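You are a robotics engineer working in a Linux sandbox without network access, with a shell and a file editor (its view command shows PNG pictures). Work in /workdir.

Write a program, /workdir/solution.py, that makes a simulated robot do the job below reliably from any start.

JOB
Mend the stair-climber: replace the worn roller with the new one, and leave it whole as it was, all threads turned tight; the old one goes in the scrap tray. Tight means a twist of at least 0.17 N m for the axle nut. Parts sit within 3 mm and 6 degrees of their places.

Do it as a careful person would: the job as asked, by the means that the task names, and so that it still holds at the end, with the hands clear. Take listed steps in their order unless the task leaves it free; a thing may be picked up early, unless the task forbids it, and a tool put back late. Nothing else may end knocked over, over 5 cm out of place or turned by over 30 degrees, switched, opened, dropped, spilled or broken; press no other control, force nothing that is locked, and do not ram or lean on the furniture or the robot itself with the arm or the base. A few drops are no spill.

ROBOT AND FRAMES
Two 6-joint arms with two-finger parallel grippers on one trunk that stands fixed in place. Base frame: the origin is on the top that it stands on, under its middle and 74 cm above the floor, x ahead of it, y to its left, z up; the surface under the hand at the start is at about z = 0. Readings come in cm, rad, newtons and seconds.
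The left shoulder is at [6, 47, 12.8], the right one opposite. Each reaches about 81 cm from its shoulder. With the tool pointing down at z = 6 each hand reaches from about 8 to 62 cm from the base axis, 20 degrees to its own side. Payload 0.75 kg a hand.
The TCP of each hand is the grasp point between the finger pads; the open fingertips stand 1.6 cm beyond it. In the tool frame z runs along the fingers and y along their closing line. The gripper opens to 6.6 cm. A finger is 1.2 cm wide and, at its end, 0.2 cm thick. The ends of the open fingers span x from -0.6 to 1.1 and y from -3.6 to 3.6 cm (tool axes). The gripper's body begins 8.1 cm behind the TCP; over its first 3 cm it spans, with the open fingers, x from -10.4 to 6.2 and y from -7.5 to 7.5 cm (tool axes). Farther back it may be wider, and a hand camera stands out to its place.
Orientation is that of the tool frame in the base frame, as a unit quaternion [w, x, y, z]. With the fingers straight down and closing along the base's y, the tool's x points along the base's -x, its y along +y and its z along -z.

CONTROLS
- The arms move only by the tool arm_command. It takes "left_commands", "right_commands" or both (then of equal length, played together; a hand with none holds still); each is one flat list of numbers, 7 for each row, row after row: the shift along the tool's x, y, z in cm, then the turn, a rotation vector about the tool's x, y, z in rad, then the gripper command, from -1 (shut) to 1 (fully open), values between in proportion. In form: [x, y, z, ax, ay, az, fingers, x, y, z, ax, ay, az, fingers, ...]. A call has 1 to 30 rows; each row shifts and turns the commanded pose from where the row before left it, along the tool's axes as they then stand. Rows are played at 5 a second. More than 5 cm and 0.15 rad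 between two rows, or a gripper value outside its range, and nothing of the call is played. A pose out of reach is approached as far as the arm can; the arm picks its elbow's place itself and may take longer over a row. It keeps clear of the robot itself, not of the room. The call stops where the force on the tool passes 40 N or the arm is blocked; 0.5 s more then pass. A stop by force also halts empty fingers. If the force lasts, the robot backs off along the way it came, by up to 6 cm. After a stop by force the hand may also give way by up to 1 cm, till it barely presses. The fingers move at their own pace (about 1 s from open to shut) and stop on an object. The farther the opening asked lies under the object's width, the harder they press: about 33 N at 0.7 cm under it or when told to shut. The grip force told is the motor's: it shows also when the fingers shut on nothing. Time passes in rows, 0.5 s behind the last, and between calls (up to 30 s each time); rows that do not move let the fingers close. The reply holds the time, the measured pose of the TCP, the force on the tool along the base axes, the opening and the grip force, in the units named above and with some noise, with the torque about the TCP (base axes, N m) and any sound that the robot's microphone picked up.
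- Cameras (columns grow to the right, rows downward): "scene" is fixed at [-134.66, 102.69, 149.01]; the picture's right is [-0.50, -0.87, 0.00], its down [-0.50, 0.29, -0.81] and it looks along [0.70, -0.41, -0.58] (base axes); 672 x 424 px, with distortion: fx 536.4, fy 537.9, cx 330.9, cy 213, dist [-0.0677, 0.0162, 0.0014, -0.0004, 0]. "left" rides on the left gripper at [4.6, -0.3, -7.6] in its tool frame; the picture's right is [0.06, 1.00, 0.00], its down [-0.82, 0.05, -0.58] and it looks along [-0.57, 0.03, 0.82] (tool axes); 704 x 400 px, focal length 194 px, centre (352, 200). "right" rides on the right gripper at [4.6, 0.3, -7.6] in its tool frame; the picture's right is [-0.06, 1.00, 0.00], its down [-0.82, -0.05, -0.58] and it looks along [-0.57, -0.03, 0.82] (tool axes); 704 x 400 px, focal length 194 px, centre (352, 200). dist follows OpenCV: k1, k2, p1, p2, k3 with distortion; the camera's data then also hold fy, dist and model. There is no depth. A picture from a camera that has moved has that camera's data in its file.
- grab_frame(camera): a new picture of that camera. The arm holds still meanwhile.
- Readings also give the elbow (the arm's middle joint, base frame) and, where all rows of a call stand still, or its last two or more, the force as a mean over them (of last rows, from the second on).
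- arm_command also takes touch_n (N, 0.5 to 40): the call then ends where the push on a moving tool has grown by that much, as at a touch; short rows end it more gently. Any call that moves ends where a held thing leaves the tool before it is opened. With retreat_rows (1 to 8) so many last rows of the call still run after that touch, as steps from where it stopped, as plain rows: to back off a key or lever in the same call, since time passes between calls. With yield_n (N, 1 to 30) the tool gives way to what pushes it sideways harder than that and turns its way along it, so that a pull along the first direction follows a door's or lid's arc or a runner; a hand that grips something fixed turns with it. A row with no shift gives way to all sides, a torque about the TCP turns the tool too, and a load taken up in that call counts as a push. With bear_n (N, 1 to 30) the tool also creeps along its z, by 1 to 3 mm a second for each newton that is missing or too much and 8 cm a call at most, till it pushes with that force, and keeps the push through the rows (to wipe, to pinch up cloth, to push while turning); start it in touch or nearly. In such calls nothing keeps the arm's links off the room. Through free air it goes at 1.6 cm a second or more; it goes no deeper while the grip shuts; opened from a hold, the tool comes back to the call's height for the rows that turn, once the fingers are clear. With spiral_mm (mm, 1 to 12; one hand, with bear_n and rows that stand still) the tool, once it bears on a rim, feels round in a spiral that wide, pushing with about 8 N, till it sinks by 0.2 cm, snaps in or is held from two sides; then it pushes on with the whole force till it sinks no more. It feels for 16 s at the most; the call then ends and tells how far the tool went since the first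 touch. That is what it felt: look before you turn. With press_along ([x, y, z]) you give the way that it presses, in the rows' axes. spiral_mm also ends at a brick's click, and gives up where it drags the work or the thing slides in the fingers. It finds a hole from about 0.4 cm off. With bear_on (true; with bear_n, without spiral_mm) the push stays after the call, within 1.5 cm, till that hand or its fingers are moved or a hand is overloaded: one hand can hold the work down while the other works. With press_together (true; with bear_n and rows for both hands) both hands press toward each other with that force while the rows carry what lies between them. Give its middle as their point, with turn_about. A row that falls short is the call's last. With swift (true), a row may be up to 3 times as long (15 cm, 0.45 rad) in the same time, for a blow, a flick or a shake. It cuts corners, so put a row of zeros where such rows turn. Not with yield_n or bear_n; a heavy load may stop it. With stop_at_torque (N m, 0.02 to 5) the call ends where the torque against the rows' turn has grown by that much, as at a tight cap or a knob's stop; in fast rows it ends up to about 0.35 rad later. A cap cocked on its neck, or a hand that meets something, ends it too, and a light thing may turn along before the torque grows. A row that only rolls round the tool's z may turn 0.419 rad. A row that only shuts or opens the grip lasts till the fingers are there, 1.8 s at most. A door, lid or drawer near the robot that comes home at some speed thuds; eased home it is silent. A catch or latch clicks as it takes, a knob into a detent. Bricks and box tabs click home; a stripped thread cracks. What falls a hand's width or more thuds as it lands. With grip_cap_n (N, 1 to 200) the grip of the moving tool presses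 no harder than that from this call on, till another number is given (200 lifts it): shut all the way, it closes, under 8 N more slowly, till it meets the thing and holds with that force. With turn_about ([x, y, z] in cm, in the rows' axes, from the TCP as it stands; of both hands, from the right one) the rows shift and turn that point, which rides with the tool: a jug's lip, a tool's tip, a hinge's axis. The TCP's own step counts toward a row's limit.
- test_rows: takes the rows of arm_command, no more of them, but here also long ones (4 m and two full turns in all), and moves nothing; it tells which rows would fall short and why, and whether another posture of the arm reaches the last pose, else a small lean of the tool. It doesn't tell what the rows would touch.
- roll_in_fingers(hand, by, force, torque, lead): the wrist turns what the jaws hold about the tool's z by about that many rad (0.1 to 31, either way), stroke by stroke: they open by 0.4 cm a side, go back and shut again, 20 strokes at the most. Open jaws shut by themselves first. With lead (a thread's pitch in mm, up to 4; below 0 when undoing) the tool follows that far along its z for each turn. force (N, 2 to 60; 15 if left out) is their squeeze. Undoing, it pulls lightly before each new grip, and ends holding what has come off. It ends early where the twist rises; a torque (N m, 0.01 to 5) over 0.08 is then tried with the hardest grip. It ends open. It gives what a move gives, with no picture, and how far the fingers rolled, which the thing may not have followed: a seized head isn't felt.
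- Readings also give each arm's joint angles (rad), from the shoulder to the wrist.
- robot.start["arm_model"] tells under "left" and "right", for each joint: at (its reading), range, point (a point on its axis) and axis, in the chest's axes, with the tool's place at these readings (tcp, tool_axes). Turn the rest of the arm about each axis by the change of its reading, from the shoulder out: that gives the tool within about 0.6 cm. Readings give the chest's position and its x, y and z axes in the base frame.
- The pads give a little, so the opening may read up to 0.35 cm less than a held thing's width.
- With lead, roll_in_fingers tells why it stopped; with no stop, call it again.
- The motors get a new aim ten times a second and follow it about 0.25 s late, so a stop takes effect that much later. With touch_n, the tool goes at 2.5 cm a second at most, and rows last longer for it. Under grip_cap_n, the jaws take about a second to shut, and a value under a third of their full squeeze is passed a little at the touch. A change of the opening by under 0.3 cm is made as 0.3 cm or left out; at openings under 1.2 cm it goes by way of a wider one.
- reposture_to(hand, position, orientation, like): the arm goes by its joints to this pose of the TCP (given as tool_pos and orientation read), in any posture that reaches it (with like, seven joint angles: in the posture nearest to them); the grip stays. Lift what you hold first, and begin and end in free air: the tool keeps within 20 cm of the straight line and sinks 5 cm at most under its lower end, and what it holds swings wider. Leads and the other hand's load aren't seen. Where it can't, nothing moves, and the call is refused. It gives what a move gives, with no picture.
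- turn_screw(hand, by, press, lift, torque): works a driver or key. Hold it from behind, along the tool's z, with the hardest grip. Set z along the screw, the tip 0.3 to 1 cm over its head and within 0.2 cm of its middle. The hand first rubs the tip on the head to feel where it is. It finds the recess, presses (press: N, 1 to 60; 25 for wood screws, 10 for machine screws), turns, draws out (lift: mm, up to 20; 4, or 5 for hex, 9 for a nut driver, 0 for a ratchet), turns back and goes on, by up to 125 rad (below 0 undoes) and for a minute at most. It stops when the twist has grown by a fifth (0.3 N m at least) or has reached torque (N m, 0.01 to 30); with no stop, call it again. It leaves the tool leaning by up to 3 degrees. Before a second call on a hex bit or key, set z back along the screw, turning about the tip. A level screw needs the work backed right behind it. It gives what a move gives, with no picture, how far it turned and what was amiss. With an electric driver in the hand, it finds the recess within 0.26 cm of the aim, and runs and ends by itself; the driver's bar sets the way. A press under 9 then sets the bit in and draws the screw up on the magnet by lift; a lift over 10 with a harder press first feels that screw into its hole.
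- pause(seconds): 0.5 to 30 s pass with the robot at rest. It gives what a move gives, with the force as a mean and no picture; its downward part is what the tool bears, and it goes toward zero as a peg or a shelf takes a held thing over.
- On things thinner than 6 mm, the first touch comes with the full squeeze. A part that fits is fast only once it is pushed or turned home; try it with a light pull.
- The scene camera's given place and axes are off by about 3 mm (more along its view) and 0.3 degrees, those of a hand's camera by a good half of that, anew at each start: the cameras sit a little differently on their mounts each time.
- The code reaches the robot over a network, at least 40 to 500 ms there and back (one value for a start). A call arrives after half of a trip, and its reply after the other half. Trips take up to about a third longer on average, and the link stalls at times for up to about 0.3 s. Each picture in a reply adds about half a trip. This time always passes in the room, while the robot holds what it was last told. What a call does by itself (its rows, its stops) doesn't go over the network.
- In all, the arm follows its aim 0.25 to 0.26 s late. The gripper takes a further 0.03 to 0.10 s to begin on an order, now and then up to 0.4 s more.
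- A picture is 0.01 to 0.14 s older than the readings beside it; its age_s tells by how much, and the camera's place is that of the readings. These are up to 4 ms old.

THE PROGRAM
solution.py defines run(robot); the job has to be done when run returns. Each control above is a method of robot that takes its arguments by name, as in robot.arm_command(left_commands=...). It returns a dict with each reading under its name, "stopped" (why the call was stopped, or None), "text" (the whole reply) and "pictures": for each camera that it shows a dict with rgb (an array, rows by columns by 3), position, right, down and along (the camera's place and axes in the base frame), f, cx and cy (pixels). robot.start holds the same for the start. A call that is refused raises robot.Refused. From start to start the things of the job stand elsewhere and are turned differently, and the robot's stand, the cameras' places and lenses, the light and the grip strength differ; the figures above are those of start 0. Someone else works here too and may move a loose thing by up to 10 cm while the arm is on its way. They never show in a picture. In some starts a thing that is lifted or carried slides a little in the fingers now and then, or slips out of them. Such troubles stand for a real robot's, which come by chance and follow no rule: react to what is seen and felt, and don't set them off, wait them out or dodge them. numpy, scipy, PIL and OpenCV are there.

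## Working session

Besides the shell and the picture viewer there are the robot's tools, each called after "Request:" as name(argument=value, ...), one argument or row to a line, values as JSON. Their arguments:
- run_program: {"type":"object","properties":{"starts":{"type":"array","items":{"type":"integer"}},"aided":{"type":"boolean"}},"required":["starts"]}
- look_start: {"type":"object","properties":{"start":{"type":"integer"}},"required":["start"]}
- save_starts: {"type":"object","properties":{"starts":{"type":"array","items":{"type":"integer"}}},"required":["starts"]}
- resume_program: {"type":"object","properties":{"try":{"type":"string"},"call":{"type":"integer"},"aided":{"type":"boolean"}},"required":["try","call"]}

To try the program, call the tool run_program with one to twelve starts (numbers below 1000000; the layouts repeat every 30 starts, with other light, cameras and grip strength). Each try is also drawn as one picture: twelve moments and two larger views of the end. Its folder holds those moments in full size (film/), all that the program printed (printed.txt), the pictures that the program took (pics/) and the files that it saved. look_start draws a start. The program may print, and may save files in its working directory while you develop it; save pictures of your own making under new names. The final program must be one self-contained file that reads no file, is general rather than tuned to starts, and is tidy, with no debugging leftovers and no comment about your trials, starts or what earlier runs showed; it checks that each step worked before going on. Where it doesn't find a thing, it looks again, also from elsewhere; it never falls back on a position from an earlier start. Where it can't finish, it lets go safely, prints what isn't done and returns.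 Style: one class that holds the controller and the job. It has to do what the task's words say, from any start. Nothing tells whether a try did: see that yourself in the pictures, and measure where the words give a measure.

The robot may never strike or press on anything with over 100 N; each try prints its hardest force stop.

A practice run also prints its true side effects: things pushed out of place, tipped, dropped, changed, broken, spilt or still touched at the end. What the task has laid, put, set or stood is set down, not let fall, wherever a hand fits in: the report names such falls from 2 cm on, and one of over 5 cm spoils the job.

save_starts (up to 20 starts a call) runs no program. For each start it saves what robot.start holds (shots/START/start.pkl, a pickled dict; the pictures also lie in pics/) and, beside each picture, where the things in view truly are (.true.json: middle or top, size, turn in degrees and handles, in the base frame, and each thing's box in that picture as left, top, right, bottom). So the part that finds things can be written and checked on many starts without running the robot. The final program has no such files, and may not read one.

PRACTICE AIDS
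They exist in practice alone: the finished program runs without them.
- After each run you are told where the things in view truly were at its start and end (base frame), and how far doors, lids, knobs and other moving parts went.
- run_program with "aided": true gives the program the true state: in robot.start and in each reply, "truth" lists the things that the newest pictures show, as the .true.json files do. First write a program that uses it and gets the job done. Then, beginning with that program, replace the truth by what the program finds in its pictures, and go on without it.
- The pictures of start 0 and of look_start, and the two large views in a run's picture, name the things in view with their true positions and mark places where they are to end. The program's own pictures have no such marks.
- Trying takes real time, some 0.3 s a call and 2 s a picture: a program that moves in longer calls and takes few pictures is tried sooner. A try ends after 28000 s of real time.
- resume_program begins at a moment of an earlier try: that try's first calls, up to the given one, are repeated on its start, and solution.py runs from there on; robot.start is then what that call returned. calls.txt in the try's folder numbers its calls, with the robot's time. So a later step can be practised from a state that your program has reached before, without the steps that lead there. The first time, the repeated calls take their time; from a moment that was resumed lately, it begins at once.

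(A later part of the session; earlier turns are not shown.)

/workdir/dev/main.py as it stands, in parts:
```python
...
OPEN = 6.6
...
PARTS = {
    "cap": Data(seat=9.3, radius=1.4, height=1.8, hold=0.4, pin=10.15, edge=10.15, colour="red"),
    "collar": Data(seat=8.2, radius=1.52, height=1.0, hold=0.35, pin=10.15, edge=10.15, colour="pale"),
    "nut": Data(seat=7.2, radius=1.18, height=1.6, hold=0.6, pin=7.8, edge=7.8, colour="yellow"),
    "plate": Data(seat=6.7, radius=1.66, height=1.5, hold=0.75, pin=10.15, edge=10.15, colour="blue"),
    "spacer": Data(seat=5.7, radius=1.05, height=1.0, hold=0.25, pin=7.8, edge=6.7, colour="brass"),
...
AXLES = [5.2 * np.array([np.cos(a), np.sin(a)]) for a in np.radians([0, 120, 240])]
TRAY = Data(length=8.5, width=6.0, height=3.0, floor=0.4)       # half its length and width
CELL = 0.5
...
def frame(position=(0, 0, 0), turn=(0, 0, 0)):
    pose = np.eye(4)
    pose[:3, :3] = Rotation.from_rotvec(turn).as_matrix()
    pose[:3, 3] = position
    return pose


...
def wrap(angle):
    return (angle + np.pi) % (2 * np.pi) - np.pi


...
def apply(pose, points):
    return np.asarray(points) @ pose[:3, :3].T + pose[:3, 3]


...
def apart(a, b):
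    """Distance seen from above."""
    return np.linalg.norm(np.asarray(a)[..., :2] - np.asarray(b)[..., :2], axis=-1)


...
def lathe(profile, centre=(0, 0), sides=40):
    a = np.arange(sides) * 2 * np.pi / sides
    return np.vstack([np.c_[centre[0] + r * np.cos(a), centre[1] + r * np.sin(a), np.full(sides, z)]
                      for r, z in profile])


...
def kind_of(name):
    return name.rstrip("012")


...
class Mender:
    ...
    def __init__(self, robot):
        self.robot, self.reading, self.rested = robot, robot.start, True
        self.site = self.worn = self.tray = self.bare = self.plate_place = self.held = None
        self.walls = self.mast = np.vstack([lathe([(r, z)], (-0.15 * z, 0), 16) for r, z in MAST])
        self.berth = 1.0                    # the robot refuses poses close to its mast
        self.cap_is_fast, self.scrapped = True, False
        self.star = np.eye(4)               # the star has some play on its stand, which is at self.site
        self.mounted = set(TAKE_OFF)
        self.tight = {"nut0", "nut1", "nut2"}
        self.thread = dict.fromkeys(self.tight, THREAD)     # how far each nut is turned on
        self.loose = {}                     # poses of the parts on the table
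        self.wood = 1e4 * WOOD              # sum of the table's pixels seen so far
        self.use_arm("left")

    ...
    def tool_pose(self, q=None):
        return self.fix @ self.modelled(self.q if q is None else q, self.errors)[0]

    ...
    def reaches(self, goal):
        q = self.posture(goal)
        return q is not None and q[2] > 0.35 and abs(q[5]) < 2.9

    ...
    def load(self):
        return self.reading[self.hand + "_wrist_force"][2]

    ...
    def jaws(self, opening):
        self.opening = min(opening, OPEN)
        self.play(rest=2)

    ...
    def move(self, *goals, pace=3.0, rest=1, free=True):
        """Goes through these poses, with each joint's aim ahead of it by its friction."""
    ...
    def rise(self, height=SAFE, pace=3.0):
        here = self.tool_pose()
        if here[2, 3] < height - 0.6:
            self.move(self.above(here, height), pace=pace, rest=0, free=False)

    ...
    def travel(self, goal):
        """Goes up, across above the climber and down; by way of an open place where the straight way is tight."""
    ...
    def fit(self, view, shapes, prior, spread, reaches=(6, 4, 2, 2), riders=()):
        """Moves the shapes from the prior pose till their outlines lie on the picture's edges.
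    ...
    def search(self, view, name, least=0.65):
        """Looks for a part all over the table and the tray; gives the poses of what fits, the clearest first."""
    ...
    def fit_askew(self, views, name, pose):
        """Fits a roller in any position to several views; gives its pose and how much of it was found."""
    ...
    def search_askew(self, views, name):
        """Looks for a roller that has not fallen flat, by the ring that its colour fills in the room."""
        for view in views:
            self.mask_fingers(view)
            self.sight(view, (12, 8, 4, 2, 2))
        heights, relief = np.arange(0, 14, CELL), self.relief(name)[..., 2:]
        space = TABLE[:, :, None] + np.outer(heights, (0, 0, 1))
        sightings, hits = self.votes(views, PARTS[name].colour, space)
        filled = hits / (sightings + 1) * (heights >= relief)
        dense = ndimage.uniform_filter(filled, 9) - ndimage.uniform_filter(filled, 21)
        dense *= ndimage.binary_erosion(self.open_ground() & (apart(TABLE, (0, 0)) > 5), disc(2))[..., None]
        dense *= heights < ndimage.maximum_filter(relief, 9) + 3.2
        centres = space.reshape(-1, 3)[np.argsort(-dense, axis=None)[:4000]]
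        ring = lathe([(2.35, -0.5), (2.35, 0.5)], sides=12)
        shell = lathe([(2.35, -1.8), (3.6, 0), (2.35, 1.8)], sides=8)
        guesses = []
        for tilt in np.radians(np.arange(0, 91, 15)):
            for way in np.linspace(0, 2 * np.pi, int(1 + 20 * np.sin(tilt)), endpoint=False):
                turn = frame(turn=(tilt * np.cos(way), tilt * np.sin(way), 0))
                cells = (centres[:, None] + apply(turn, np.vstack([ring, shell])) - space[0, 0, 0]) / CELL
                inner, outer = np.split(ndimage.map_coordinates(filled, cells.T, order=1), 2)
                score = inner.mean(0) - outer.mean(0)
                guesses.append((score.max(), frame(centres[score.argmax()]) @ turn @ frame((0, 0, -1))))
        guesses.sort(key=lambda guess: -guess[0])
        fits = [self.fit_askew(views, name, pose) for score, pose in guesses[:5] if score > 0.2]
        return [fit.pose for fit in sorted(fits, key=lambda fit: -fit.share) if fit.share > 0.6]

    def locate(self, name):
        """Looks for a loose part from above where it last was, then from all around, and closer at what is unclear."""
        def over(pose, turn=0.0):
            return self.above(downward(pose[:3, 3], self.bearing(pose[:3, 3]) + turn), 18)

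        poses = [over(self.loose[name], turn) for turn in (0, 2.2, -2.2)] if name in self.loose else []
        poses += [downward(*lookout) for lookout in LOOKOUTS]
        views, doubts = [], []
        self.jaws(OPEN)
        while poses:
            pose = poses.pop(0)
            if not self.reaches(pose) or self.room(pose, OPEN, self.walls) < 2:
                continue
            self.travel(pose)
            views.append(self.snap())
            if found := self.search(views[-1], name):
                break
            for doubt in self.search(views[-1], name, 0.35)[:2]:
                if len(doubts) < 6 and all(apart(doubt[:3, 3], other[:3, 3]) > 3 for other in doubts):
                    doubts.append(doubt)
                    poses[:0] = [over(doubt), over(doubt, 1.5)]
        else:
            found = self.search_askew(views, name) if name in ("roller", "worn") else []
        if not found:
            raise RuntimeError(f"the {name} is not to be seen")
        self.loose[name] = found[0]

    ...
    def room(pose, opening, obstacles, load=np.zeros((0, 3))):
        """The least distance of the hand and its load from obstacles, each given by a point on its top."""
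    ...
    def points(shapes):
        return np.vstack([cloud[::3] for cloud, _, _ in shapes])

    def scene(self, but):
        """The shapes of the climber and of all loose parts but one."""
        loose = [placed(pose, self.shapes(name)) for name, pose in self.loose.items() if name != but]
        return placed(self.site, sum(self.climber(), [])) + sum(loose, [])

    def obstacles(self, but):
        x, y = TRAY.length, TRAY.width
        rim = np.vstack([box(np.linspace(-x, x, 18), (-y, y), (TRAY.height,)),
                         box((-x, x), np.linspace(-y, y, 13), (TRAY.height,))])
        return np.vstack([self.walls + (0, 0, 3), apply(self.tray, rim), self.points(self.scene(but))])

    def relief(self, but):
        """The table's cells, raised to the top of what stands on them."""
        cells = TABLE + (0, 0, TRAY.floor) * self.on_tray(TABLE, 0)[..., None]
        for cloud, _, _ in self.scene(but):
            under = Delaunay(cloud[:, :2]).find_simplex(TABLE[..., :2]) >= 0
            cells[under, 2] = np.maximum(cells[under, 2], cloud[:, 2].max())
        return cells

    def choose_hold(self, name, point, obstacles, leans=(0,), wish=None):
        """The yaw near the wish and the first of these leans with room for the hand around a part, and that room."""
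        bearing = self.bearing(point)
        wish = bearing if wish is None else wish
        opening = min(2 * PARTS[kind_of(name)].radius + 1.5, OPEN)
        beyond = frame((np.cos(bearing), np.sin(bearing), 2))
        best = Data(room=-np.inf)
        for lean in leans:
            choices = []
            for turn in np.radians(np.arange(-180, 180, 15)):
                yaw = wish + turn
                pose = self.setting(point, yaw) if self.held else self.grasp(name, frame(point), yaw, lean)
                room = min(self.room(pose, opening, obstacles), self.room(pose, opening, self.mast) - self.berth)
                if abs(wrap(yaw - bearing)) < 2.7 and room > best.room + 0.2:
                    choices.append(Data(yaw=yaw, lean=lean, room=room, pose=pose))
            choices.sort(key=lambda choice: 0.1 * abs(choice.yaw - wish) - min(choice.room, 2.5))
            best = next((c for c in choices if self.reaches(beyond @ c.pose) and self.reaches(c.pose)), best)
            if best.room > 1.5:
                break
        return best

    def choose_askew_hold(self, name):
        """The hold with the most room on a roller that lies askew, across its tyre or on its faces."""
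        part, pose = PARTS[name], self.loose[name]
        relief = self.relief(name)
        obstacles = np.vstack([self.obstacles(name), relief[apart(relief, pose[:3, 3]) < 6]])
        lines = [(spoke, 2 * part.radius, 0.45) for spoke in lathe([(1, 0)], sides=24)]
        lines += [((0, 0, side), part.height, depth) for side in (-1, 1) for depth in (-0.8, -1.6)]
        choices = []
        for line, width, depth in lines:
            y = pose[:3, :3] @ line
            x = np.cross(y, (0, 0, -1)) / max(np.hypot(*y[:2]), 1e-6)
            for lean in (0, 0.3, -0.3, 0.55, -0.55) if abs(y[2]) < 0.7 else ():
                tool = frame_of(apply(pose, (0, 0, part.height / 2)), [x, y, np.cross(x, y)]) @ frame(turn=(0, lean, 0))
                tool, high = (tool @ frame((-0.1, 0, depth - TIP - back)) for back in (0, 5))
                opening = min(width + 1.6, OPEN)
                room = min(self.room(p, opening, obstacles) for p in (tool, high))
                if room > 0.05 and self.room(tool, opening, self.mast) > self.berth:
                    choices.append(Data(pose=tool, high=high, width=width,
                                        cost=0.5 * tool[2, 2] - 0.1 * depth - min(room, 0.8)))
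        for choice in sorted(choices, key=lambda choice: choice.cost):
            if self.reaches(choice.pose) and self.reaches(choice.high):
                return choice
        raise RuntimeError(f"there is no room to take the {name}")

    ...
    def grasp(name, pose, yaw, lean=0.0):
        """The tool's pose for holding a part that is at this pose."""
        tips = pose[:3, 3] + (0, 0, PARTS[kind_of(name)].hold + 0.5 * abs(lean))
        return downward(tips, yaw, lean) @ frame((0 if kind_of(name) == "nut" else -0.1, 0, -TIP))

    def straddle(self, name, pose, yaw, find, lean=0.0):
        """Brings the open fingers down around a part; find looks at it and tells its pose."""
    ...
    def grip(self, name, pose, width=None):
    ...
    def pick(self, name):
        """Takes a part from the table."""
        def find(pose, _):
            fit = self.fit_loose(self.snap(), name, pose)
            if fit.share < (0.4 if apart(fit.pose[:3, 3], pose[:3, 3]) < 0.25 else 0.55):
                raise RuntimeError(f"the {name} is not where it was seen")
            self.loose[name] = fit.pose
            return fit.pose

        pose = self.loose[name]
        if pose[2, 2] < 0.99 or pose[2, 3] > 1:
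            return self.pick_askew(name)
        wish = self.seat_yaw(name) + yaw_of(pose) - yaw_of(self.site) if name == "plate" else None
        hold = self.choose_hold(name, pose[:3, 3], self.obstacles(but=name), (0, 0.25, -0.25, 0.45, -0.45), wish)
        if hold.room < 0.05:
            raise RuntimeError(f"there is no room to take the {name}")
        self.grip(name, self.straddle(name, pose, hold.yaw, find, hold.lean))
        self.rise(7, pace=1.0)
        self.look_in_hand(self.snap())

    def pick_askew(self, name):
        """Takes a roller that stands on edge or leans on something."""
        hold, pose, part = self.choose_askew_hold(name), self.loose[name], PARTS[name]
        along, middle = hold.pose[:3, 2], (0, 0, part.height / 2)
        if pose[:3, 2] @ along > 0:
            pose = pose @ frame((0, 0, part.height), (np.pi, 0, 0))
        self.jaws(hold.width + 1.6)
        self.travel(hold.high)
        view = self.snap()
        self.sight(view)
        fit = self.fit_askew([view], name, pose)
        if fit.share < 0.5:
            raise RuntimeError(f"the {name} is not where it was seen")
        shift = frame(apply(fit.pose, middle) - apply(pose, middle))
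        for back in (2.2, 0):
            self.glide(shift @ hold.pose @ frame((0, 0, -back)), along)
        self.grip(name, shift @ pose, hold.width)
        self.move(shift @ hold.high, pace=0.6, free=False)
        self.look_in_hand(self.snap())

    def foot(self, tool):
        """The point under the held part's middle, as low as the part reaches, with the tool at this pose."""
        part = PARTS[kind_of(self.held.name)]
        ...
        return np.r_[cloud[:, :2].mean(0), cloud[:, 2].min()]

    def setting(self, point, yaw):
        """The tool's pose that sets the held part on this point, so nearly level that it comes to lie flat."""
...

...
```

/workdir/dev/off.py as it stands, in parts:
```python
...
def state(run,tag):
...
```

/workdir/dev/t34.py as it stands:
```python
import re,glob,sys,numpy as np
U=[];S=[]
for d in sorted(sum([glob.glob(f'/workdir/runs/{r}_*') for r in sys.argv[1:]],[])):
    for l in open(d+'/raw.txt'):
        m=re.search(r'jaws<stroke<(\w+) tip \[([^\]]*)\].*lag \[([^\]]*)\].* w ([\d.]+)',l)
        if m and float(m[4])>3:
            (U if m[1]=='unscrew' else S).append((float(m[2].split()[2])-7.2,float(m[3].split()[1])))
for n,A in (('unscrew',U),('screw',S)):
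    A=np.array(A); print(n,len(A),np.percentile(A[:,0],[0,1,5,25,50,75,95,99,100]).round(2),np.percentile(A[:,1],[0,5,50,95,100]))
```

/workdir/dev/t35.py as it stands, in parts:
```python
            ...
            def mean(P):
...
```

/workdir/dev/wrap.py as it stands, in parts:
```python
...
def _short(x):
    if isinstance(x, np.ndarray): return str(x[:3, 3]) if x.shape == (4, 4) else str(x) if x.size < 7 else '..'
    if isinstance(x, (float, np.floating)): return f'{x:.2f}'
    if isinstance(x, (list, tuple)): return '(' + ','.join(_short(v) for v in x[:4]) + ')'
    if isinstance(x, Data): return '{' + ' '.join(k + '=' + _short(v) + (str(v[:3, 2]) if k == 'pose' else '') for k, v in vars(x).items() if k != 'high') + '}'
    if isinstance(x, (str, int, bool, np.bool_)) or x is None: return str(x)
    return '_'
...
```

View /workdir/m.png

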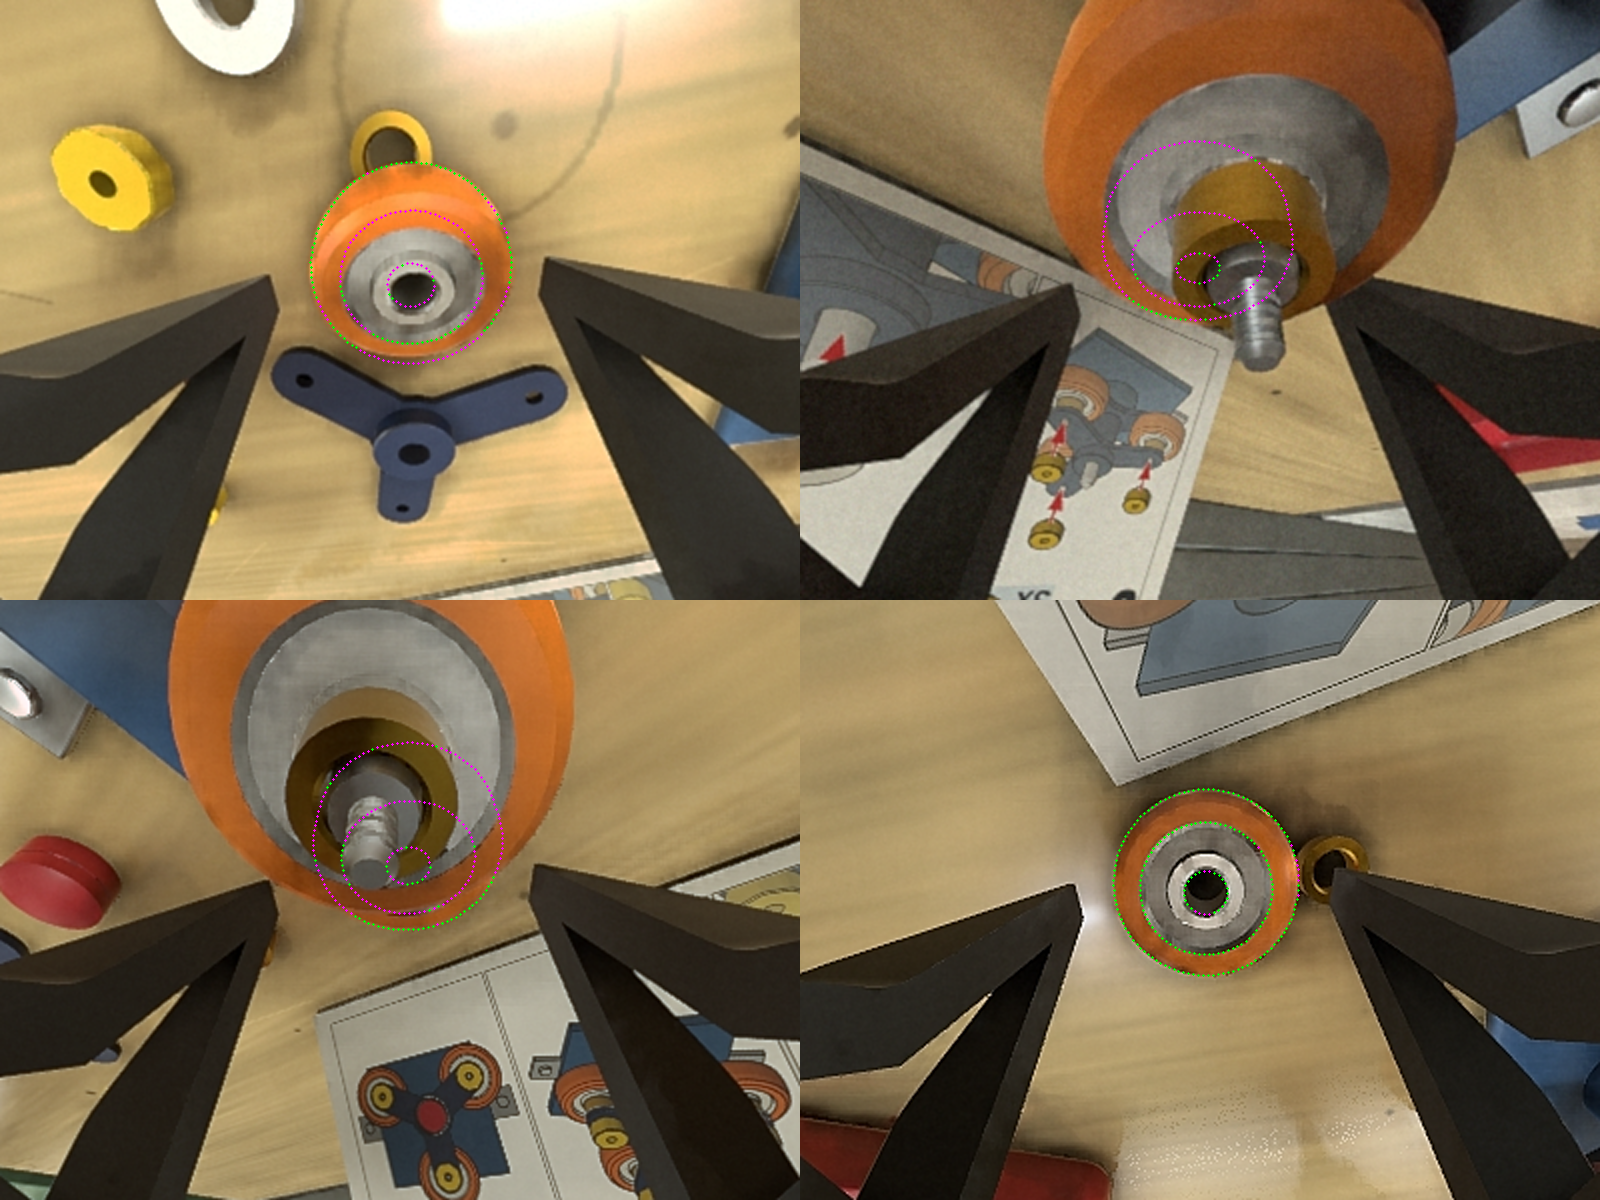

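```bash
cd /workdir && for d in runs/02[1-7]_*; do for n in $(grep "! .*left the tool" $d/log.txt 2>/dev/null | sed 's/^\[\([0-9]*\)\].*/\1/'); do g=$(awk -v n=$n -F'[][]' '$2<=n && /\] grip \(/{l=$0} END{print l}' $d/log.txt | cut -c1-40); echo "$d $g"; grep -E "^\[($((n-1))|$n)\] [0-9]" $d/raw.txt | sed 's/ ax .* w / w /' | cut -c1-110; done; done; for s in 54 58 59 62 64; do echo "== $s"; grep -E "  X " runs/027_start$s/log.txt | grep -v "forced drop" | cut -c1-140 | grep -v "X put_on"; done
```

```text
runs/022_start2 [165] grip (nut0,[ 32.67 -11.07   7.8 ])
[211] 361.3 _play<jaws<stroke tip [5.24 0.   7.57] w 2.35
[212] 365.1 roll<stroke<unscrew tip [ 7.08 -1.    7.68] w 0.0
runs/022_start2 [499] grip (nut2,[ 24.72 -15.41   7.8 ])
[558] 1015.6 _play<jaws<stroke tip [-2.63 -4.6   7.62] w 2.33
[559] 1018.1 roll<stroke<unscrew tip [-4.42 -3.75  7.72] w 0.0
runs/023_start28 [62] grip (collar,[ 16.28 -10.     8.2 ]
[67] 83.8 move<rise<travel tip [-0.07 -0.14 12.93] w 3.18 PART [-0.5 -0.9 44.4] [0.2 1.8]
[68] 85.5 move<travel<park tip [-6.6  -4.58 13.07] w 0.0
runs/023_start31 [365] grip (roller,[ 22.12 -29.64   0.19
[365] 655.0 jaws<grip<pick tip [ -4.43 -19.24   0.66] w 5.38
[366] 657.5 move<rise<pick tip [ -4.41 -19.16   5.5 ] w 0.0
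runs/025_start10 [71] grip (collar,[26.89 -0.82  8.2 ]) -
[120] 189.7 _play<jaws<stroke tip [5.22 0.12 8.55] w 2.31
[121] 190.8 roll<stroke<unscrew tip [4.95 0.28 8.56] w 0.0
runs/025_start10 [517] grip (nut0,[  8.11 -17.6    0.43])
[584] 874.5 roll<screw_on<put_on tip [ 5.79 -0.26  8.01] w 2.25
[585] 876.1 roll<screw_on<put_on tip [ 6.68 -0.42  8.03] w 0.0
runs/025_start10 [517] grip (nut0,[  8.11 -17.6    0.43])
[607] 914.9 _play<jaws<stroke tip [5.27 0.03 8.22] w 2.31
[608] 917.8 roll<stroke<unscrew tip [5.38 0.02 8.69] w 0.0
runs/025_start10 [517] grip (nut0,[  8.11 -17.6    0.43])
[627] 945.6 _play<jaws<stroke tip [ 5.15 -0.14  8.32] w 2.31
[628] 948.4 roll<stroke<unscrew tip [5.04 0.08 8.6 ] w 0.0
runs/025_start10 [693] grip (nut0,[31.92 -0.74  7.8 ]) ->
[750] 1149.8 _play<jaws<stroke tip [ 5.14 -0.45  8.23] w 2.31
[751] 1151.1 roll<stroke<screw_on tip [ 5.26 -0.42  8.48] w 0.0
runs/025_start45 [354] grip (worn,[ 13.96 -14.49   3.7 ])
[354] 555.4 _play<jaws<grip tip [-2.4  -4.61  4.11] w 5.4
[355] 558.8 _play<move<rise tip [-2.54 -4.55 10.09] w 0.0 PART [-0.4  0.1 59.8] [-0.2 -0.3]
runs/026_start49 [354] grip (worn,[ 15.03 -14.97   3.7 ])
[358] 614.1 move<rise<travel tip [-2.57 -4.78 13.24] w 5.36 PART [-1.9 -2.3 89.9] [-0.2 -0.7]
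[359] 616.9 move<travel<scrap tip [ 0.39 15.55 12.94] w 0.0
runs/027_start56 [287] grip (plate,[16.01 -9.76  6.7 ]) -
[291] 456.2 move<rise<travel tip [-0.28 -0.37 13.13] w 3.2 PART [-2.8 -3.5 57.8] [-0.3 -0.1] yaw 0.4
[292] 459.2 move<travel<park tip [  7.73 -21.83  13.6 ] w 0.0
runs/027_start56 [475] grip (roller,[ 14.46 -24.18   0.22
[479] 735.1 move<rise<travel tip [ -1.86 -14.26  13.65] w 5.4
[480] 737.0 move<travel<_tumble tip [ 0.79 -3.64 13.4 ] w 0.0
runs/027_start60 [449] grip (roller,[  3.08 -14.26   0.19
[453] 787.3 move<rise<travel tip [-14.09  -4.74  13.19] w 5.06
[454] 788.7 move<travel<_tumble tip [-13.83  -4.57  13.42] w 0.0
== 54
[492]   X pick_askew (roller) RuntimeError('the roller is not where it was seen')
[907]   X straddle (collar,[ 19.34 -23.56  -0.04],-1.04,_) RuntimeError('the collar is not where it was seen')
[950]   X straddle (cap,[ 25.33 -23.88   0.09],0.09,_) RuntimeError('the cap is not where it was seen')
== 58
== 59
== 62
[987]   X straddle (collar,[  9.91 -17.82   0.05],1.44,_) RuntimeError('the collar is not where it was seen')
[1036]   X straddle (cap,[ 14.72 -12.74   0.16],1.85,_) RuntimeError('the cap is not where it was seen')
== 64
[442]   X straddle (roller,[  8.21 -14.98  -0.01],2.55,_) RuntimeError('the roller is not where it was seen')
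[558]   X straddle (spacer,[ 30.84 -32.16  -0.07],0.54,_) RuntimeError('the spacer is not where it was seen')
[610]   X straddle (plate,[ 19.92 -29.63  -0.03],0.92,_) RuntimeError('the plate is not where it was seen')
```

```bash
cd /workdir && for s in 55 56 58 62; do echo "== $s"; n=$(grep -m1 "choose_askew_hold" runs/027_start$s/log.txt | sed 's/^\[\([0-9]*\)\].*/\1/'); awk -v n=$n -F'[][]' '$2>=n && $2<n+36' runs/027_start$s/log.txt | grep -E "askew|grip|held|touch_down|check_put|X " | sed 's/ j6 .* w / w /' | cut -c1-150 | head -9; done; cd dev; python t34.py 027
```

```text
== 55
[497] search_askew (({image=.. f=193.60 q=[ 1.18 -0.    1.74 -0.05  1.43  0.07] width=6.59 centre=[351.5 199.5] camera=[ 17.7  -18.62  25.57] mask=..}
[497] choose_askew_hold (roller) -> {pose=[21.61 -9.2   5.96][ 0.01 -0.01 -1.  ] width=5.56 cost=-1.34} 
[509] grip (roller,[21.49 -9.26  3.7 ],5.56) -> None tip [5.25 0.09 4.14] ax [ 0.4 -0.3] w 5.41
[511]   held roller [ 0.8 -0.2 21. ] [-0.5 -0.1]
[511] pick_askew (roller) -> None tip [5.23 0.09 8.82] ax [ 0.4 -0.9] w 5.41
[516]   X line_up (1.08) RuntimeError('forced drop')
[516]   X put_on (roller,True) RuntimeError('forced drop')
== 56
[379] search_askew (({image=.. f=193.60 q=[ 1.26 -0.23  1.97 -0.03  1.38  0.03] width=6.60 centre=[351.5 199.5] camera=[ 13.29 -24.18  25.78] mask=..}
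[379] choose_askew_hold (worn) -> {pose=[ 22.79 -20.31   2.79][-0.02 -0.02 -1.  ] width=5.56 cost=-1.34} 
[391] grip (worn,[ 22.85 -20.44   0.36],5.56) -> None tip [  6.59 -10.64   0.83] ax [-1.2 -1. ] w 5.38
[393]   held worn [ 1.1  0.1 16.8] [13.5  0.2]
[393] pick_askew (worn) -> None tip [  6.78 -10.74   5.79] ax [-0.8 -1.3] w 5.38
[396]   held worn [ 1.1  0.1 16.8] [14.4 -0.2]
[403] touch_down (1.80) -> True tip [ 10.08 -30.39   0.17] ax [-14.6  -5.1] w 5.38
[407] check_put (worn) -> None 
== 58
[390] search_askew (({image=.. f=193.60 q=[ 1.21  0.4   1.17  0.01  1.55 -0.01] width=6.61 centre=[351.5 199.5] camera=[20.9  -6.72 25.59] mask=..},{i
[390] choose_askew_hold (worn) -> {pose=[30.38  4.24  5.  ][-0.01  0.01 -1.  ] width=2.00 cost=-1.22} 
[400] grip (worn,[31.14  3.41  2.64],2.00) -> None tip [14.08 14.08  3.24] ax [-0.7  0. ] w 1.93
[402]   held worn [-0.5 -9.9 23.6] [ 0.1 57.3]
[402] pick_askew (worn) -> None tip [14.28 14.24  9.4 ] ax [-0.   0.8] w 1.93
[405]   held worn [-0.7 -9.9 24. ] [ 0.1 57.3]
[413] touch_down (1.80) -> True tip [ 11.81 -35.73   3.23] ax [-3.6 33.5] w 1.93
[417] check_put (worn) -> None 
== 62
[402] search_askew (({image=.. f=193.60 q=[0.92 0.41 1.14 0.08 1.61 0.09] width=6.54 centre=[351.5 199.5] camera=[ 31.54 -13.05  25.52] mask=..},{imag
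[402] choose_askew_hold (worn) -> {pose=[ 34.82 -15.24   4.07][-0.08 -0.05 -1.  ] width=5.56 cost=-1.34} 
[413] grip (worn,[ 34.14 -14.5    2.45],5.56) -> None tip [ 7.28 -4.16  2.19] ax [-4.6 -3.2] w 5.46
[415]   held worn [10.3 -0.1 15.6] [-54.2  -1.2]
[415] pick_askew (worn) -> None tip [ 7.54 -3.96  6.84] ax [-5.  -3.4] w 5.46
[418]   held worn [10.4 -0.3 15.4] [-54.1  -1.4]
[426] touch_down (1.80) -> True tip [ -0.26 -31.91   1.72] ax [ 29.3 -11.3] w 5.46
[430] check_put (worn) -> None 
unscrew 255 [0.5  0.54 0.62 0.72 0.81 0.9  1.02 1.1  1.14] [-17. -13.  -6.   1.   4.]
screw 107 [0.53 0.53 0.64 0.77 0.83 0.96 1.08 1.13 1.13] [-20. -18. -10.   0.   1.]
```

```bash
cd /workdir/dev
python - <<'EOF'
s=open('main.py').read()
def rep(a,b,n=1):
    global s
    assert s.count(a)==n,(a,s.count(a))
    s=s.replace(a,b)
rep('''        self.loose = {}                     # poses of the parts on the table
''','''        self.loose = {}                     # poses of the parts on the table
        self.failed = []                    # tool poses from which one of them could not be taken
''')
rep('''        ring = lathe([(2.35, -0.5), (2.35, 0.5)], sides=12)
        shell = lathe([(2.35, -1.8), (3.6, 0), (2.35, 1.8)], sides=8)
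        guesses = []
        for tilt in np.radians(np.arange(0, 91, 15)):
            for way in np.linspace(0, 2 * np.pi, int(1 + 20 * np.sin(tilt)), endpoint=False):
                turn = frame(turn=(tilt * np.cos(way), tilt * np.sin(way), 0))
                cells = (centres[:, None] + apply(turn, np.vstack([ring, shell])) - space[0, 0, 0]) / CELL
                inner, outer = np.split(ndimage.map_coordinates(filled, cells.T, order=1), 2)
                score = inner.mean(0) - outer.mean(0)
                guesses.append((score.max(), frame(centres[score.argmax()]) @ turn @ frame((0, 0, -1))))
        guesses.sort(key=lambda guess: -guess[0])
        fits = [self.fit_askew(views, name, pose) for score, pose in guesses[:5] if score > 0.2]
        return [fit.pose for fit in sorted(fits, key=lambda fit: -fit.share) if fit.share > 0.6]
''','''        ring = lathe([(2.35, 0.5), (2.35, 1.5)], sides=12)
        shell = lathe([(2.35, -0.8), (3.6, 1), (2.35, 2.8)], sides=8)

        def clearness(pose, shifts=np.zeros((1, 3))):
            cells = (shifts[:, None] + apply(pose, np.vstack([ring, shell])) - space[0, 0, 0]) / CELL
            inner, outer = np.split(ndimage.map_coordinates(filled, cells.T, order=1), 2)
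            return inner.mean(0) - outer.mean(0)

        guesses = []
        for tilt in np.radians(np.arange(0, 91, 15)):
            for way in np.linspace(0, 2 * np.pi, int(1 + 20 * np.sin(tilt)), endpoint=False):
                pose = frame(turn=(tilt * np.cos(way), tilt * np.sin(way), 0)) @ frame((0, 0, -1))
                scores = clearness(pose, centres)
                guesses.append((scores.max(), frame(centres[scores.argmax()]) @ pose))
        guesses.sort(key=lambda guess: -guess[0])
        fits = sorted((self.fit_askew(views, name, pose) for _, pose in guesses[:5]), key=lambda fit: -fit.share)
        return [fit.pose for fit in fits if fit.share > 0.6 and clearness(fit.pose)[0] > 0.25]
''')
rep('''            if found := self.search(views[-1], name):
                break
''','''            found = self.search(views[-1], name)
            if found and not (rolls and sum(apart(found[0][:3, 3], tool[:3, 3]) < 2.5 for tool in self.failed) == 2):
                break
''')
rep('''        views, doubts = [], []
''','''        views, doubts, rolls = [], [], name in ("roller", "worn")
''')
rep('''self.search_askew(views, name) if name in ("roller", "worn") else []''','''self.search_askew(views, name) if rolls else []''')
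rep('''    def choose_hold(self, name, point, obstacles, leans=(0,), wish=None):
        """The yaw near the wish and the first of these leans with room for the hand around a part, and that room."""
''','''    def drawback(self, tool, opening, obstacles):
        """What counts against a hold: things in the camera's way, and that the like of it has failed."""
        likes = [tool[:3, 1] @ old[:3, 1] for old in self.failed if apart(tool[:3, 3], old[:3, 3]) < 2.5]
        sight = self.room(tool, opening, obstacles, np.linspace((1, 0, -0.5), self.mount[:3, 3], 8))
        return 2 * max(1 - sight, 0) + sum(0.7 * (like > 0.85) + 0.7 * (abs(like) > 0.85) for like in likes)

    def choose_hold(self, name, point, obstacles, leans=(0,), wish=None):
        """The yaw near the wish and the first of these leans with room for the hand around a part, and that room."""
''')
rep('''                    choices.append(Data(yaw=yaw, lean=lean, room=room, pose=pose))
            choices.sort(key=lambda choice: 0.1 * abs(choice.yaw - wish) - min(choice.room, 2.5))
''','''                    cost = 0.1 * abs(turn) - min(room, 2.5) + self.drawback(pose, opening, obstacles)
                    choices.append(Data(yaw=yaw, lean=lean, room=room, pose=pose, cost=cost))
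            choices.sort(key=lambda choice: choice.cost)
''')
rep('''                    choices.append(Data(pose=tool, high=high, width=width,
                                        cost=0.5 * tool[2, 2] - 0.1 * depth - min(room, 0.8)))
''','''                    cost = tool[2, 2] - 0.2 * depth - 2 * min(room, 0.8) + 0.5 * self.drawback(tool, opening, obstacles)
                    choices.append(Data(pose=tool, high=high, width=width, cost=cost))
''')
rep('''        self.grip(name, self.straddle(name, pose, hold.yaw, find, hold.lean))
        self.rise(7, pace=1.0)
''','''        self.failed.append(hold.pose)
        self.grip(name, self.straddle(name, pose, hold.yaw, find, hold.lean))
        self.failed.pop()
        for axle in AXLES:                  # out from under the climber's rollers
            way = (self.foot(self.tool_pose()) - apply(self.site, (*axle, 0)))[:2]
            overlap = (PARTS[kind_of(name)].radius + PARTS["roller"].radius + 0.3) / np.linalg.norm(way) - 1
            if overlap > 0:
                self.move(frame((*way * overlap, 0.6)) @ self.tool_pose(), pace=0.6, free=False)
        self.rise(7, pace=1.0)
''')
rep('''        self.jaws(hold.width + 1.6)
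        self.travel(hold.high)
''','''        self.failed.append(hold.pose)
        self.jaws(hold.width + 1.6)
        self.travel(hold.high)
''')
rep('''        self.grip(name, shift @ pose, hold.width)
''','''        self.grip(name, shift @ pose, hold.width)
        self.failed.pop()
''')
open('main.py','w').write(s)
w=open('wrap.py').read()
w=w.replace("for k, v in vars(x).items() if k != 'high') + '}'","for k, v in vars(x).items() if k != 'high') + '}' if not hasattr(x, 'image') else 'V'")
open('wrap.py','w').write(w)
EOF
awk 'length>120{print FILENAME":"FNR": "length}' main.py
cat > t39.py <<'EOF'
from off import *
import re
def full(run,n):
    m,v,d=load(run,n); s=state(run,'take_offspacer'); m.walls=s.walls; m.mast=s.mast; m.failed=[]; return m,v,d
def nums(run): return sorted(int(f[-8:-4]) for f in glob.glob(f'/workdir/runs/{run}/v/*.pkl'))
if __name__=='__main__':
  for s in (54,55,56,58,61,62):
    run=f'027_start{s}'; L=open(f'/workdir/runs/{run}/log.txt').read()
    for n in [int(x) for x in re.findall(r'\[(\d+)\] search_askew',L)][:2]:
        n0,name=[(int(a),b) for a,b in re.findall(r'\[(\d+)\] on_pin \((\w+)\)',L) if int(a)<n][-1]
        ns=[k for k in nums(run) if n0<k<=n]; m=full(run,ns[-1])[0]; views=[load(run,k)[1] for k in ns]
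        F=m.search_askew(views,name); print(s,n,name,len(ns),[(apply(p,(0,0,1)),np.degrees(np.arccos(p[2,2])).round()) for p in F[:2]])
  for s,n in ((60,489),(63,499),(53,479)):
    m,v,d=full(f'027_start{s}',n); p=m.search(v,'roller')[0]
    for k in range(4):
        h=m.choose_hold('roller',p[:3,3],m.obstacles('roller'),(0,0.25,-0.25,0.45,-0.45)); m.failed.append(h.pose)
        print(s,p[:2,3]-m.site[:2,3],round(h.yaw,2),h.lean,round(h.room,2),round(h.cost,2))
EOF
python t39.py
```

```text
54 489 roller 12 [(array([ 18.24, -24.1 ,   1.58]), np.float64(18.0)), (array([ 18.23, -24.09,   1.56]), np.float64(18.0))]
55 497 roller 12 []
56 379 worn 12 [(array([ 22.71, -20.31,   1.6 ]), np.float64(15.0)), (array([ 22.7 , -20.27,   1.62]), np.float64(12.0))]
58 390 worn 16 [(array([30.28,  4.18,  2.61]), np.float64(90.0)), (array([30.23,  4.07,  2.85]), np.float64(89.0))]
61 386 worn 12 [(array([39.19,  2.52,  3.15]), np.float64(53.0)), (array([37.59, 18.37,  2.52]), np.float64(53.0))]
61 424 worn 14 []
62 402 worn 22 [(array([ 34.67, -15.21,   2.91]), np.float64(73.0)), (array([ 34.67, -15.24,   2.99]), np.float64(73.0))]
60 [8.49 2.59] 0.85 0.25 0.79 1.02
60 [8.49 2.59] 0.85 0.25 0.79 2.42
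60 [8.49 2.59] 0.85 0.25 0.79 3.82
60 [8.49 2.59] 0.85 0.25 0.79 5.22
63 [ 8.74 -2.05] -0.62 0.25 1.67 0.41
63 [ 8.74 -2.05] -0.62 0.25 1.67 1.81
63 [ 8.74 -2.05] -0.62 0.25 1.67 3.21
63 [ 8.74 -2.05] -0.62 0.25 1.67 4.61
53 [ -4.97 -17.04] -0.13 0 2.7 -2.37
53 [ -4.97 -17.04] 2.75 0 2.86 -1.64
53 [ -4.97 -17.04] 3.54 0.25 1.65 -0.71
53 [ -4.97 -17.04] -0.39 0.25 2.74 -0.24
```

```bash
cd /workdir/dev && python - <<'EOF'
s=open('main.py').read()
i=s.index("    def choose_hold("); j=s.index("    def choose_askew_hold")
s=s[:i]+'''    def choose_hold(self, name, point, obstacles, leans=(0,), wish=None):
        """The hand's yaw, near the wish, and its lean for taking a part or setting it down, and the room it has."""
        bearing = self.bearing(point)
        wish = bearing if wish is None else wish
        opening = min(2 * PARTS[kind_of(name)].radius + 1.5, OPEN)
        beyond = frame((np.cos(bearing), np.sin(bearing), 2))
        best = Data(room=0, cost=np.inf)
        for lean in leans:
            choices = []
            for turn in np.radians(np.arange(-180, 180, 15)):
                yaw = wish + turn
                pose = self.setting(point, yaw) if self.held else self.grasp(name, frame(point), yaw, lean)
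                room = min(self.room(pose, opening, obstacles), self.room(pose, opening, self.mast) - self.berth)
                if abs(wrap(yaw - bearing)) < 2.7 and room > 0.05:
                    cost = 0.1 * abs(turn) + abs(lean) - min(room, 2.5) + self.drawback(pose, opening, obstacles)
                    choices.append(Data(yaw=yaw, lean=lean, room=room, pose=pose, cost=cost))
            choices = sorted((c for c in choices if c.cost < best.cost), key=lambda c: c.cost)
            best = next((c for c in choices if self.reaches(beyond @ c.pose) and self.reaches(c.pose)), best)
            if best.cost < -1.3:
                break
        return best

'''+s[j:]
s=s.replace("        if hold.room < 0.05:\n","        if not hold.room:\n")
open('main.py','w').write(s)
EOF
cat > t40.py <<'EOF'
from t39 import *
for s,n in ((60,489),(63,499),(53,479),(55,525)):
    m,v,d=full(f'027_start{s}',n); p=m.search(v,'roller')[0]
    for k in range(4):
        h=m.choose_hold('roller',p[:3,3],m.obstacles('roller'),(0,0.25,-0.25,0.45,-0.45)); m.failed.append(h.pose)
        print(s,p[:2,3]-m.site[:2,3],round(h.yaw,2),h.lean,round(h.room,2),round(h.cost,2))
    if s in (60,63):
        O=m.obstacles('roller'); b=m.bearing(p[:3,3])
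        for lean in (0,0.25,-0.25,0.45,-0.45):
            r=[]
            for yaw in b+np.radians(np.arange(-180,180,15)):
                g=m.grasp('roller',p,yaw,lean); a=m.room(g,6.6,O)
                if a>0.05: r.append(f"{np.degrees(yaw-b):.0f}:{a:.1f}/{m.room(g,6.6,O,np.linspace((1,0,-0.5),m.mount[:3,3],8)):.1f}{'' if m.reaches(g) else 'x'}")
            print('  ',lean,' '.join(r))
EOF
python t40.py
```

```text
60 [8.49 2.59] 3.47 0 0.55 0.59
60 [8.49 2.59] 1.11 0 0.2 1.4
60 [8.49 2.59] -0.46 0 0.11 1.82
60 [8.49 2.59] -1.24 0 0.09 1.95
   0 -180:0.1/0.1x -165:0.1/0.1 -150:0.1/0.1 -135:0.1/0.1 -120:0.1/0.1 -105:0.1/0.1 -90:0.1/0.1 -75:0.1/0.1 -60:0.1/0.1 -45:0.1/0.1 -30:0.2/0.2 -15:0.3/0.2 0:0.2/0.2 15:0.2/0.1 30:0.1/0.1 90:0.1/0.1 105:0.1/0.1 120:0.2/0.2 135:0.5/0.5 150:0.5/0.5 165:0.6/0.6x
   0.25 -180:0.1/0.1x -165:0.4/0.4 -150:0.1/0.1 -135:0.1/0.1 -120:0.1/0.1 -105:0.1/0.1 -90:0.1/0.1 -75:0.2/0.2 -60:0.2/0.1 -45:0.5/0.1 -30:0.7/0.1 -15:0.8/0.1 0:0.5/0.2 15:0.1/0.1 30:0.1/0.1 45:0.1/0.1 90:0.2/0.2 105:0.1/0.1 120:0.3/0.3 135:0.1/0.1 150:0.3/0.3 165:0.2/0.2x
   -0.25 -180:0.5/0.5x -165:0.1/0.1 -150:0.2/0.2 -135:0.1/0.1 -90:0.1/0.1 -75:0.1/0.1 -60:0.1/0.1 -45:0.2/0.2 -15:0.1/0.1 0:0.1/0.1 15:0.2/0.2 30:0.2/0.2 45:0.1/0.1 60:0.1/0.1 90:0.2/0.2 105:0.1/0.1 120:0.2/0.2 135:0.3/0.3 150:0.1/0.1 165:0.3/0.3
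   0.45 -180:0.1/0.1x -165:0.1/0.1 -150:0.1/0.1 -135:0.1/0.1 -120:0.1/0.1 -90:0.1/0.1 -75:0.1/0.1 -60:0.2/0.1 -45:0.1/0.1 -30:0.5/0.1 -15:0.9/0.1 0:0.1/0.1 15:0.1/0.1 30:0.1/0.1 75:0.1/0.1 90:0.1/0.1 105:0.1/0.1 120:0.1/0.1 135:0.1/0.1 150:0.2/0.0 165:0.1/0.1x
   -0.45 -180:0.1/0.1x -165:0.1/0.1 -150:0.1/0.1 -135:0.1/0.1 -90:0.1/0.1 -75:0.1/0.1 -60:0.2/0.2 -45:0.1/0.1 -15:0.2/0.2 0:0.2/0.2 30:0.1/0.1 45:0.1/0.1 60:0.1/0.1 105:0.1/0.1 120:0.1/0.1 135:0.1/0.1 150:0.1/0.1
63 [ 8.74 -2.05] 2.26 0 1.26 -1.15
63 [ 8.74 -2.05] 3.05 0.25 0.75 0.18
63 [ 8.74 -2.05] 2.26 0 1.26 0.25
63 [ 8.74 -2.05] 3.05 0.25 0.75 1.58
   0 -165:0.1/0.1 -135:0.3/0.1 -120:0.3/0.1 -105:0.2/0.2 -90:0.3/0.3 -75:0.3/0.2 -60:0.2/0.2 -45:0.2/0.2 15:0.1/0.1 45:0.3/0.3 60:1.3/1.3 75:0.6/0.6 90:0.5/0.5 105:0.5/0.5 120:0.3/0.3 135:0.2/0.2 165:0.1/0.1x
   0.25 -180:0.1/0.1x -165:0.1/0.1 -150:0.1/0.1 -135:0.1/0.1 -120:0.9/0.1 -105:1.7/0.1 -90:0.2/0.1 -75:0.2/0.2 -60:0.1/0.1 -45:0.1/0.1 -30:0.1/0.1 0:0.1/0.1 30:0.1/0.1 45:0.6/0.6 60:0.8/0.8 75:0.9/0.9 90:0.7/0.7 105:0.8/0.8 120:0.3/0.3 135:0.2/0.2 165:0.1/0.1x
   -0.25 -180:0.1/0.1x -165:0.2/0.2 -150:0.1/0.1 -135:0.4/0.4 -120:0.2/0.2 -105:0.1/0.1 -90:0.2/0.2 -75:0.1/0.1 -60:0.1/0.1 -45:0.2/0.2 -15:0.1/0.1 0:0.1/0.1 15:0.1/0.1 30:0.2/0.2 45:0.1/0.1 60:0.9/0.9 75:0.1/0.1 90:0.1/0.1 105:0.2/0.2 120:0.1/0.1 135:0.1/0.1 150:0.1/0.1
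   0.45 -165:0.1/0.1 -150:0.1/0.1 -120:0.5/0.1 -105:1.3/0.0 -75:0.1/0.1 -60:0.1/0.0 -45:0.2/0.2 -15:0.1/0.1 0:0.1/0.1 30:0.2/0.2 45:0.3/0.3 60:0.5/0.5 75:0.4/0.4 90:0.3/0.3 105:0.2/0.2 120:0.4/0.2 135:0.2/0.2 150:0.2/0.2 165:0.1/0.1x
   -0.45 -180:0.1/0.1x -165:0.2/0.2 -150:0.1/0.1 -135:0.4/0.4 -120:0.2/0.2 -105:0.3/0.3 -90:0.2/0.2 -75:0.1/0.1 -60:0.1/0.1 -45:0.1/0.1 -15:0.1/0.1 15:0.1/0.1 30:0.1/0.1 45:0.2/0.2 60:0.3/0.3 75:0.1/0.1 90:0.1/0.1 105:0.1/0.1 120:0.1/0.1 135:0.2/0.2 150:0.1/0.1
53 [ -4.97 -17.04] -0.13 0 2.7 -2.37
53 [ -4.97 -17.04] 2.75 0 2.86 -1.64
53 [ -4.97 -17.04] 0.66 0 1.29 -1.23
53 [ -4.97 -17.04] 1.97 0 0.85 -0.47
55 [10.35 15.  ] 3.03 -0.25 2.67 -2.07
55 [10.35 15.  ] 0.67 0.45 1.78 -1.27
55 [10.35 15.  ] -0.11 0.45 2.73 -1.22
55 [10.35 15.  ] 3.81 -0.25 1.35 -0.14
```

```bash
cd /workdir/dev && python - <<'EOF'
s=open('main.py').read()
def rep(a,b,n=1):
    global s
    assert s.count(a)==n,(a,s.count(a))
    s=s.replace(a,b)
rep('''        return np.vstack([self.walls + (0, 0, 3), apply(self.tray, rim), self.points(self.scene(but))])
''','''        relief = self.relief(but)
        return np.vstack([self.walls + (0, 0, 3), apply(self.tray, rim), self.points(self.scene(but)),
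                          relief[relief[..., 2] > TRAY.floor]])
''')
rep("if abs(wrap(yaw - bearing)) < 2.7 and room > 0.05:","if abs(wrap(yaw - bearing)) < 2.7 and room > 0.3:")
rep("if room > 0.05 and self.room(tool, opening, self.mast)","if room > 0.3 and self.room(tool, opening, self.mast)")
open('main.py','w').write(s)
EOF
sed -i 's/if a>0.05/if a>0.3/' t40.py; time python t40.py | head -20; cat t30.py
```

```text
60 [8.49 2.59] 3.47 0 0.52 0.66
60 [8.49 2.59] 1.11 0.25 0.35 1.7
60 [8.49 2.59] 3.47 0 0.52 2.06
60 [8.49 2.59] 0.33 0.25 0.47 3.09
   0 -15:0.3/0.0 135:0.5/0.5 150:0.5/0.5 165:0.6/0.6x
   0.25 -45:0.5/0.1 -30:0.7/0.1 -15:0.8/0.1 0:0.4/0.1 120:0.3/0.3
   -0.25 -180:0.4/0.4x 135:0.3/0.3
   0.45 -30:0.5/0.1 -15:0.9/0.1
   -0.45 
63 [ 8.74 -2.05] 2.52 0.25 0.92 -0.37
63 [ 8.74 -2.05] 2.52 0.25 0.92 1.03
63 [ 8.74 -2.05] 3.31 0.25 0.3 1.55
63 [ 8.74 -2.05] -0.62 0.25 1.35 2.39
   0 -120:0.3/0.1 60:0.8/0.8 75:0.6/0.6 90:0.5/0.5 105:0.5/0.5
   0.25 -120:0.7/0.1 -105:1.3/0.1 60:0.8/0.8 75:0.9/0.9 90:0.7/0.7 105:0.8/0.8 120:0.3/0.3
   -0.25 60:0.8/0.8
   0.45 -120:0.5/0.1 -105:1.3/0.0 60:0.5/0.5 75:0.4/0.4 120:0.4/0.2
   -0.45 
53 [ -4.97 -17.04] -0.13 0 2.58 -2.37
53 [ -4.97 -17.04] 2.75 0 2.86 -1.64
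from off import *
import collections,time
rng=np.random.default_rng(int(sys.argv[1])); C=collections.Counter(); bad=[]
for f in sorted(glob.glob('/tmp/m*.pkl'))[int(sys.argv[1])::2]:
    m=Mender.__new__(Mender); vars(m).update(pickle.load(open(f,'rb'))); s=f[6:-4]
    free=ndimage.distance_transform_edt(m.bare&~m.on_tray(TABLE,0))*CELL
    for name in PUT_ON:
        home=m.loose[name]; r=6.5 if name=='plate' else PARTS[kind_of(name)].radius; done=0
        for _ in range(30):
            a,d=rng.uniform(0,6.3),rng.uniform(6,10); p=home[:3,3]+d*np.array([np.cos(a),np.sin(a),0])
            i,j=np.unravel_index(apart(TABLE,p).argmin(),free.shape)
            if free[i,j]<r+0.7 or apart(p,(-0.3,0))<5.7+r or any(apart(p,q[:3,3])<r+0.7+(4.5 if o=='plate' else PARTS[kind_of(o)].radius) for o,q in m.loose.items() if o!=name): continue
            m.loose[name]=frame(p); h=m.choose_hold(name,p,m.obstacles(but=name),(0,0.25,-0.25,0.45,-0.45)); key='none' if h.room<0.05 else h.lean
            if key!='none':
                try:
                    q=m.posture(downward(m.site[:3,3]+(0,0,SAFE),1.2)); hover=raised(h.pose,2.6); hi=m.above(hover,SAFE)
                    path=m.route(q,[hi,hover,h.pose,m.above(h.pose,7),m.above(h.pose,SAFE)],3.0)
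                    if abs(h.lean)>0.15:
                        m.held=Data(name=name,pose=inv(h.pose)@frame(p,(0,0,yaw_of(h.pose)))); pt,y=m.choose_place(name); g=m.holding(frame(pt+(0,0,5)),y)
                        path=m.route(path[-1],[m.above(g,SAFE),g,m.holding(frame(pt),y)],3.0)
                except RuntimeError as e: key=(h.lean,str(e)[:20])
                m.held=None
            C[key]+=1
            if key=='none' or isinstance(key,tuple) or h.room<0.6: bad.append((s,name,p[:2].round(1).tolist(),key,round(float(h.room),1),'reach',round(float(apart(p,(6,-47)))),'hub',round(float(apart(p,m.site[:3,3])),1)))
            m.loose[name]=home; done+=1
            if done==2: break
print(C); print(*bad,sep='\n')
real	0m6.949s
user	0m9.368s
sys	0m0.104s
```

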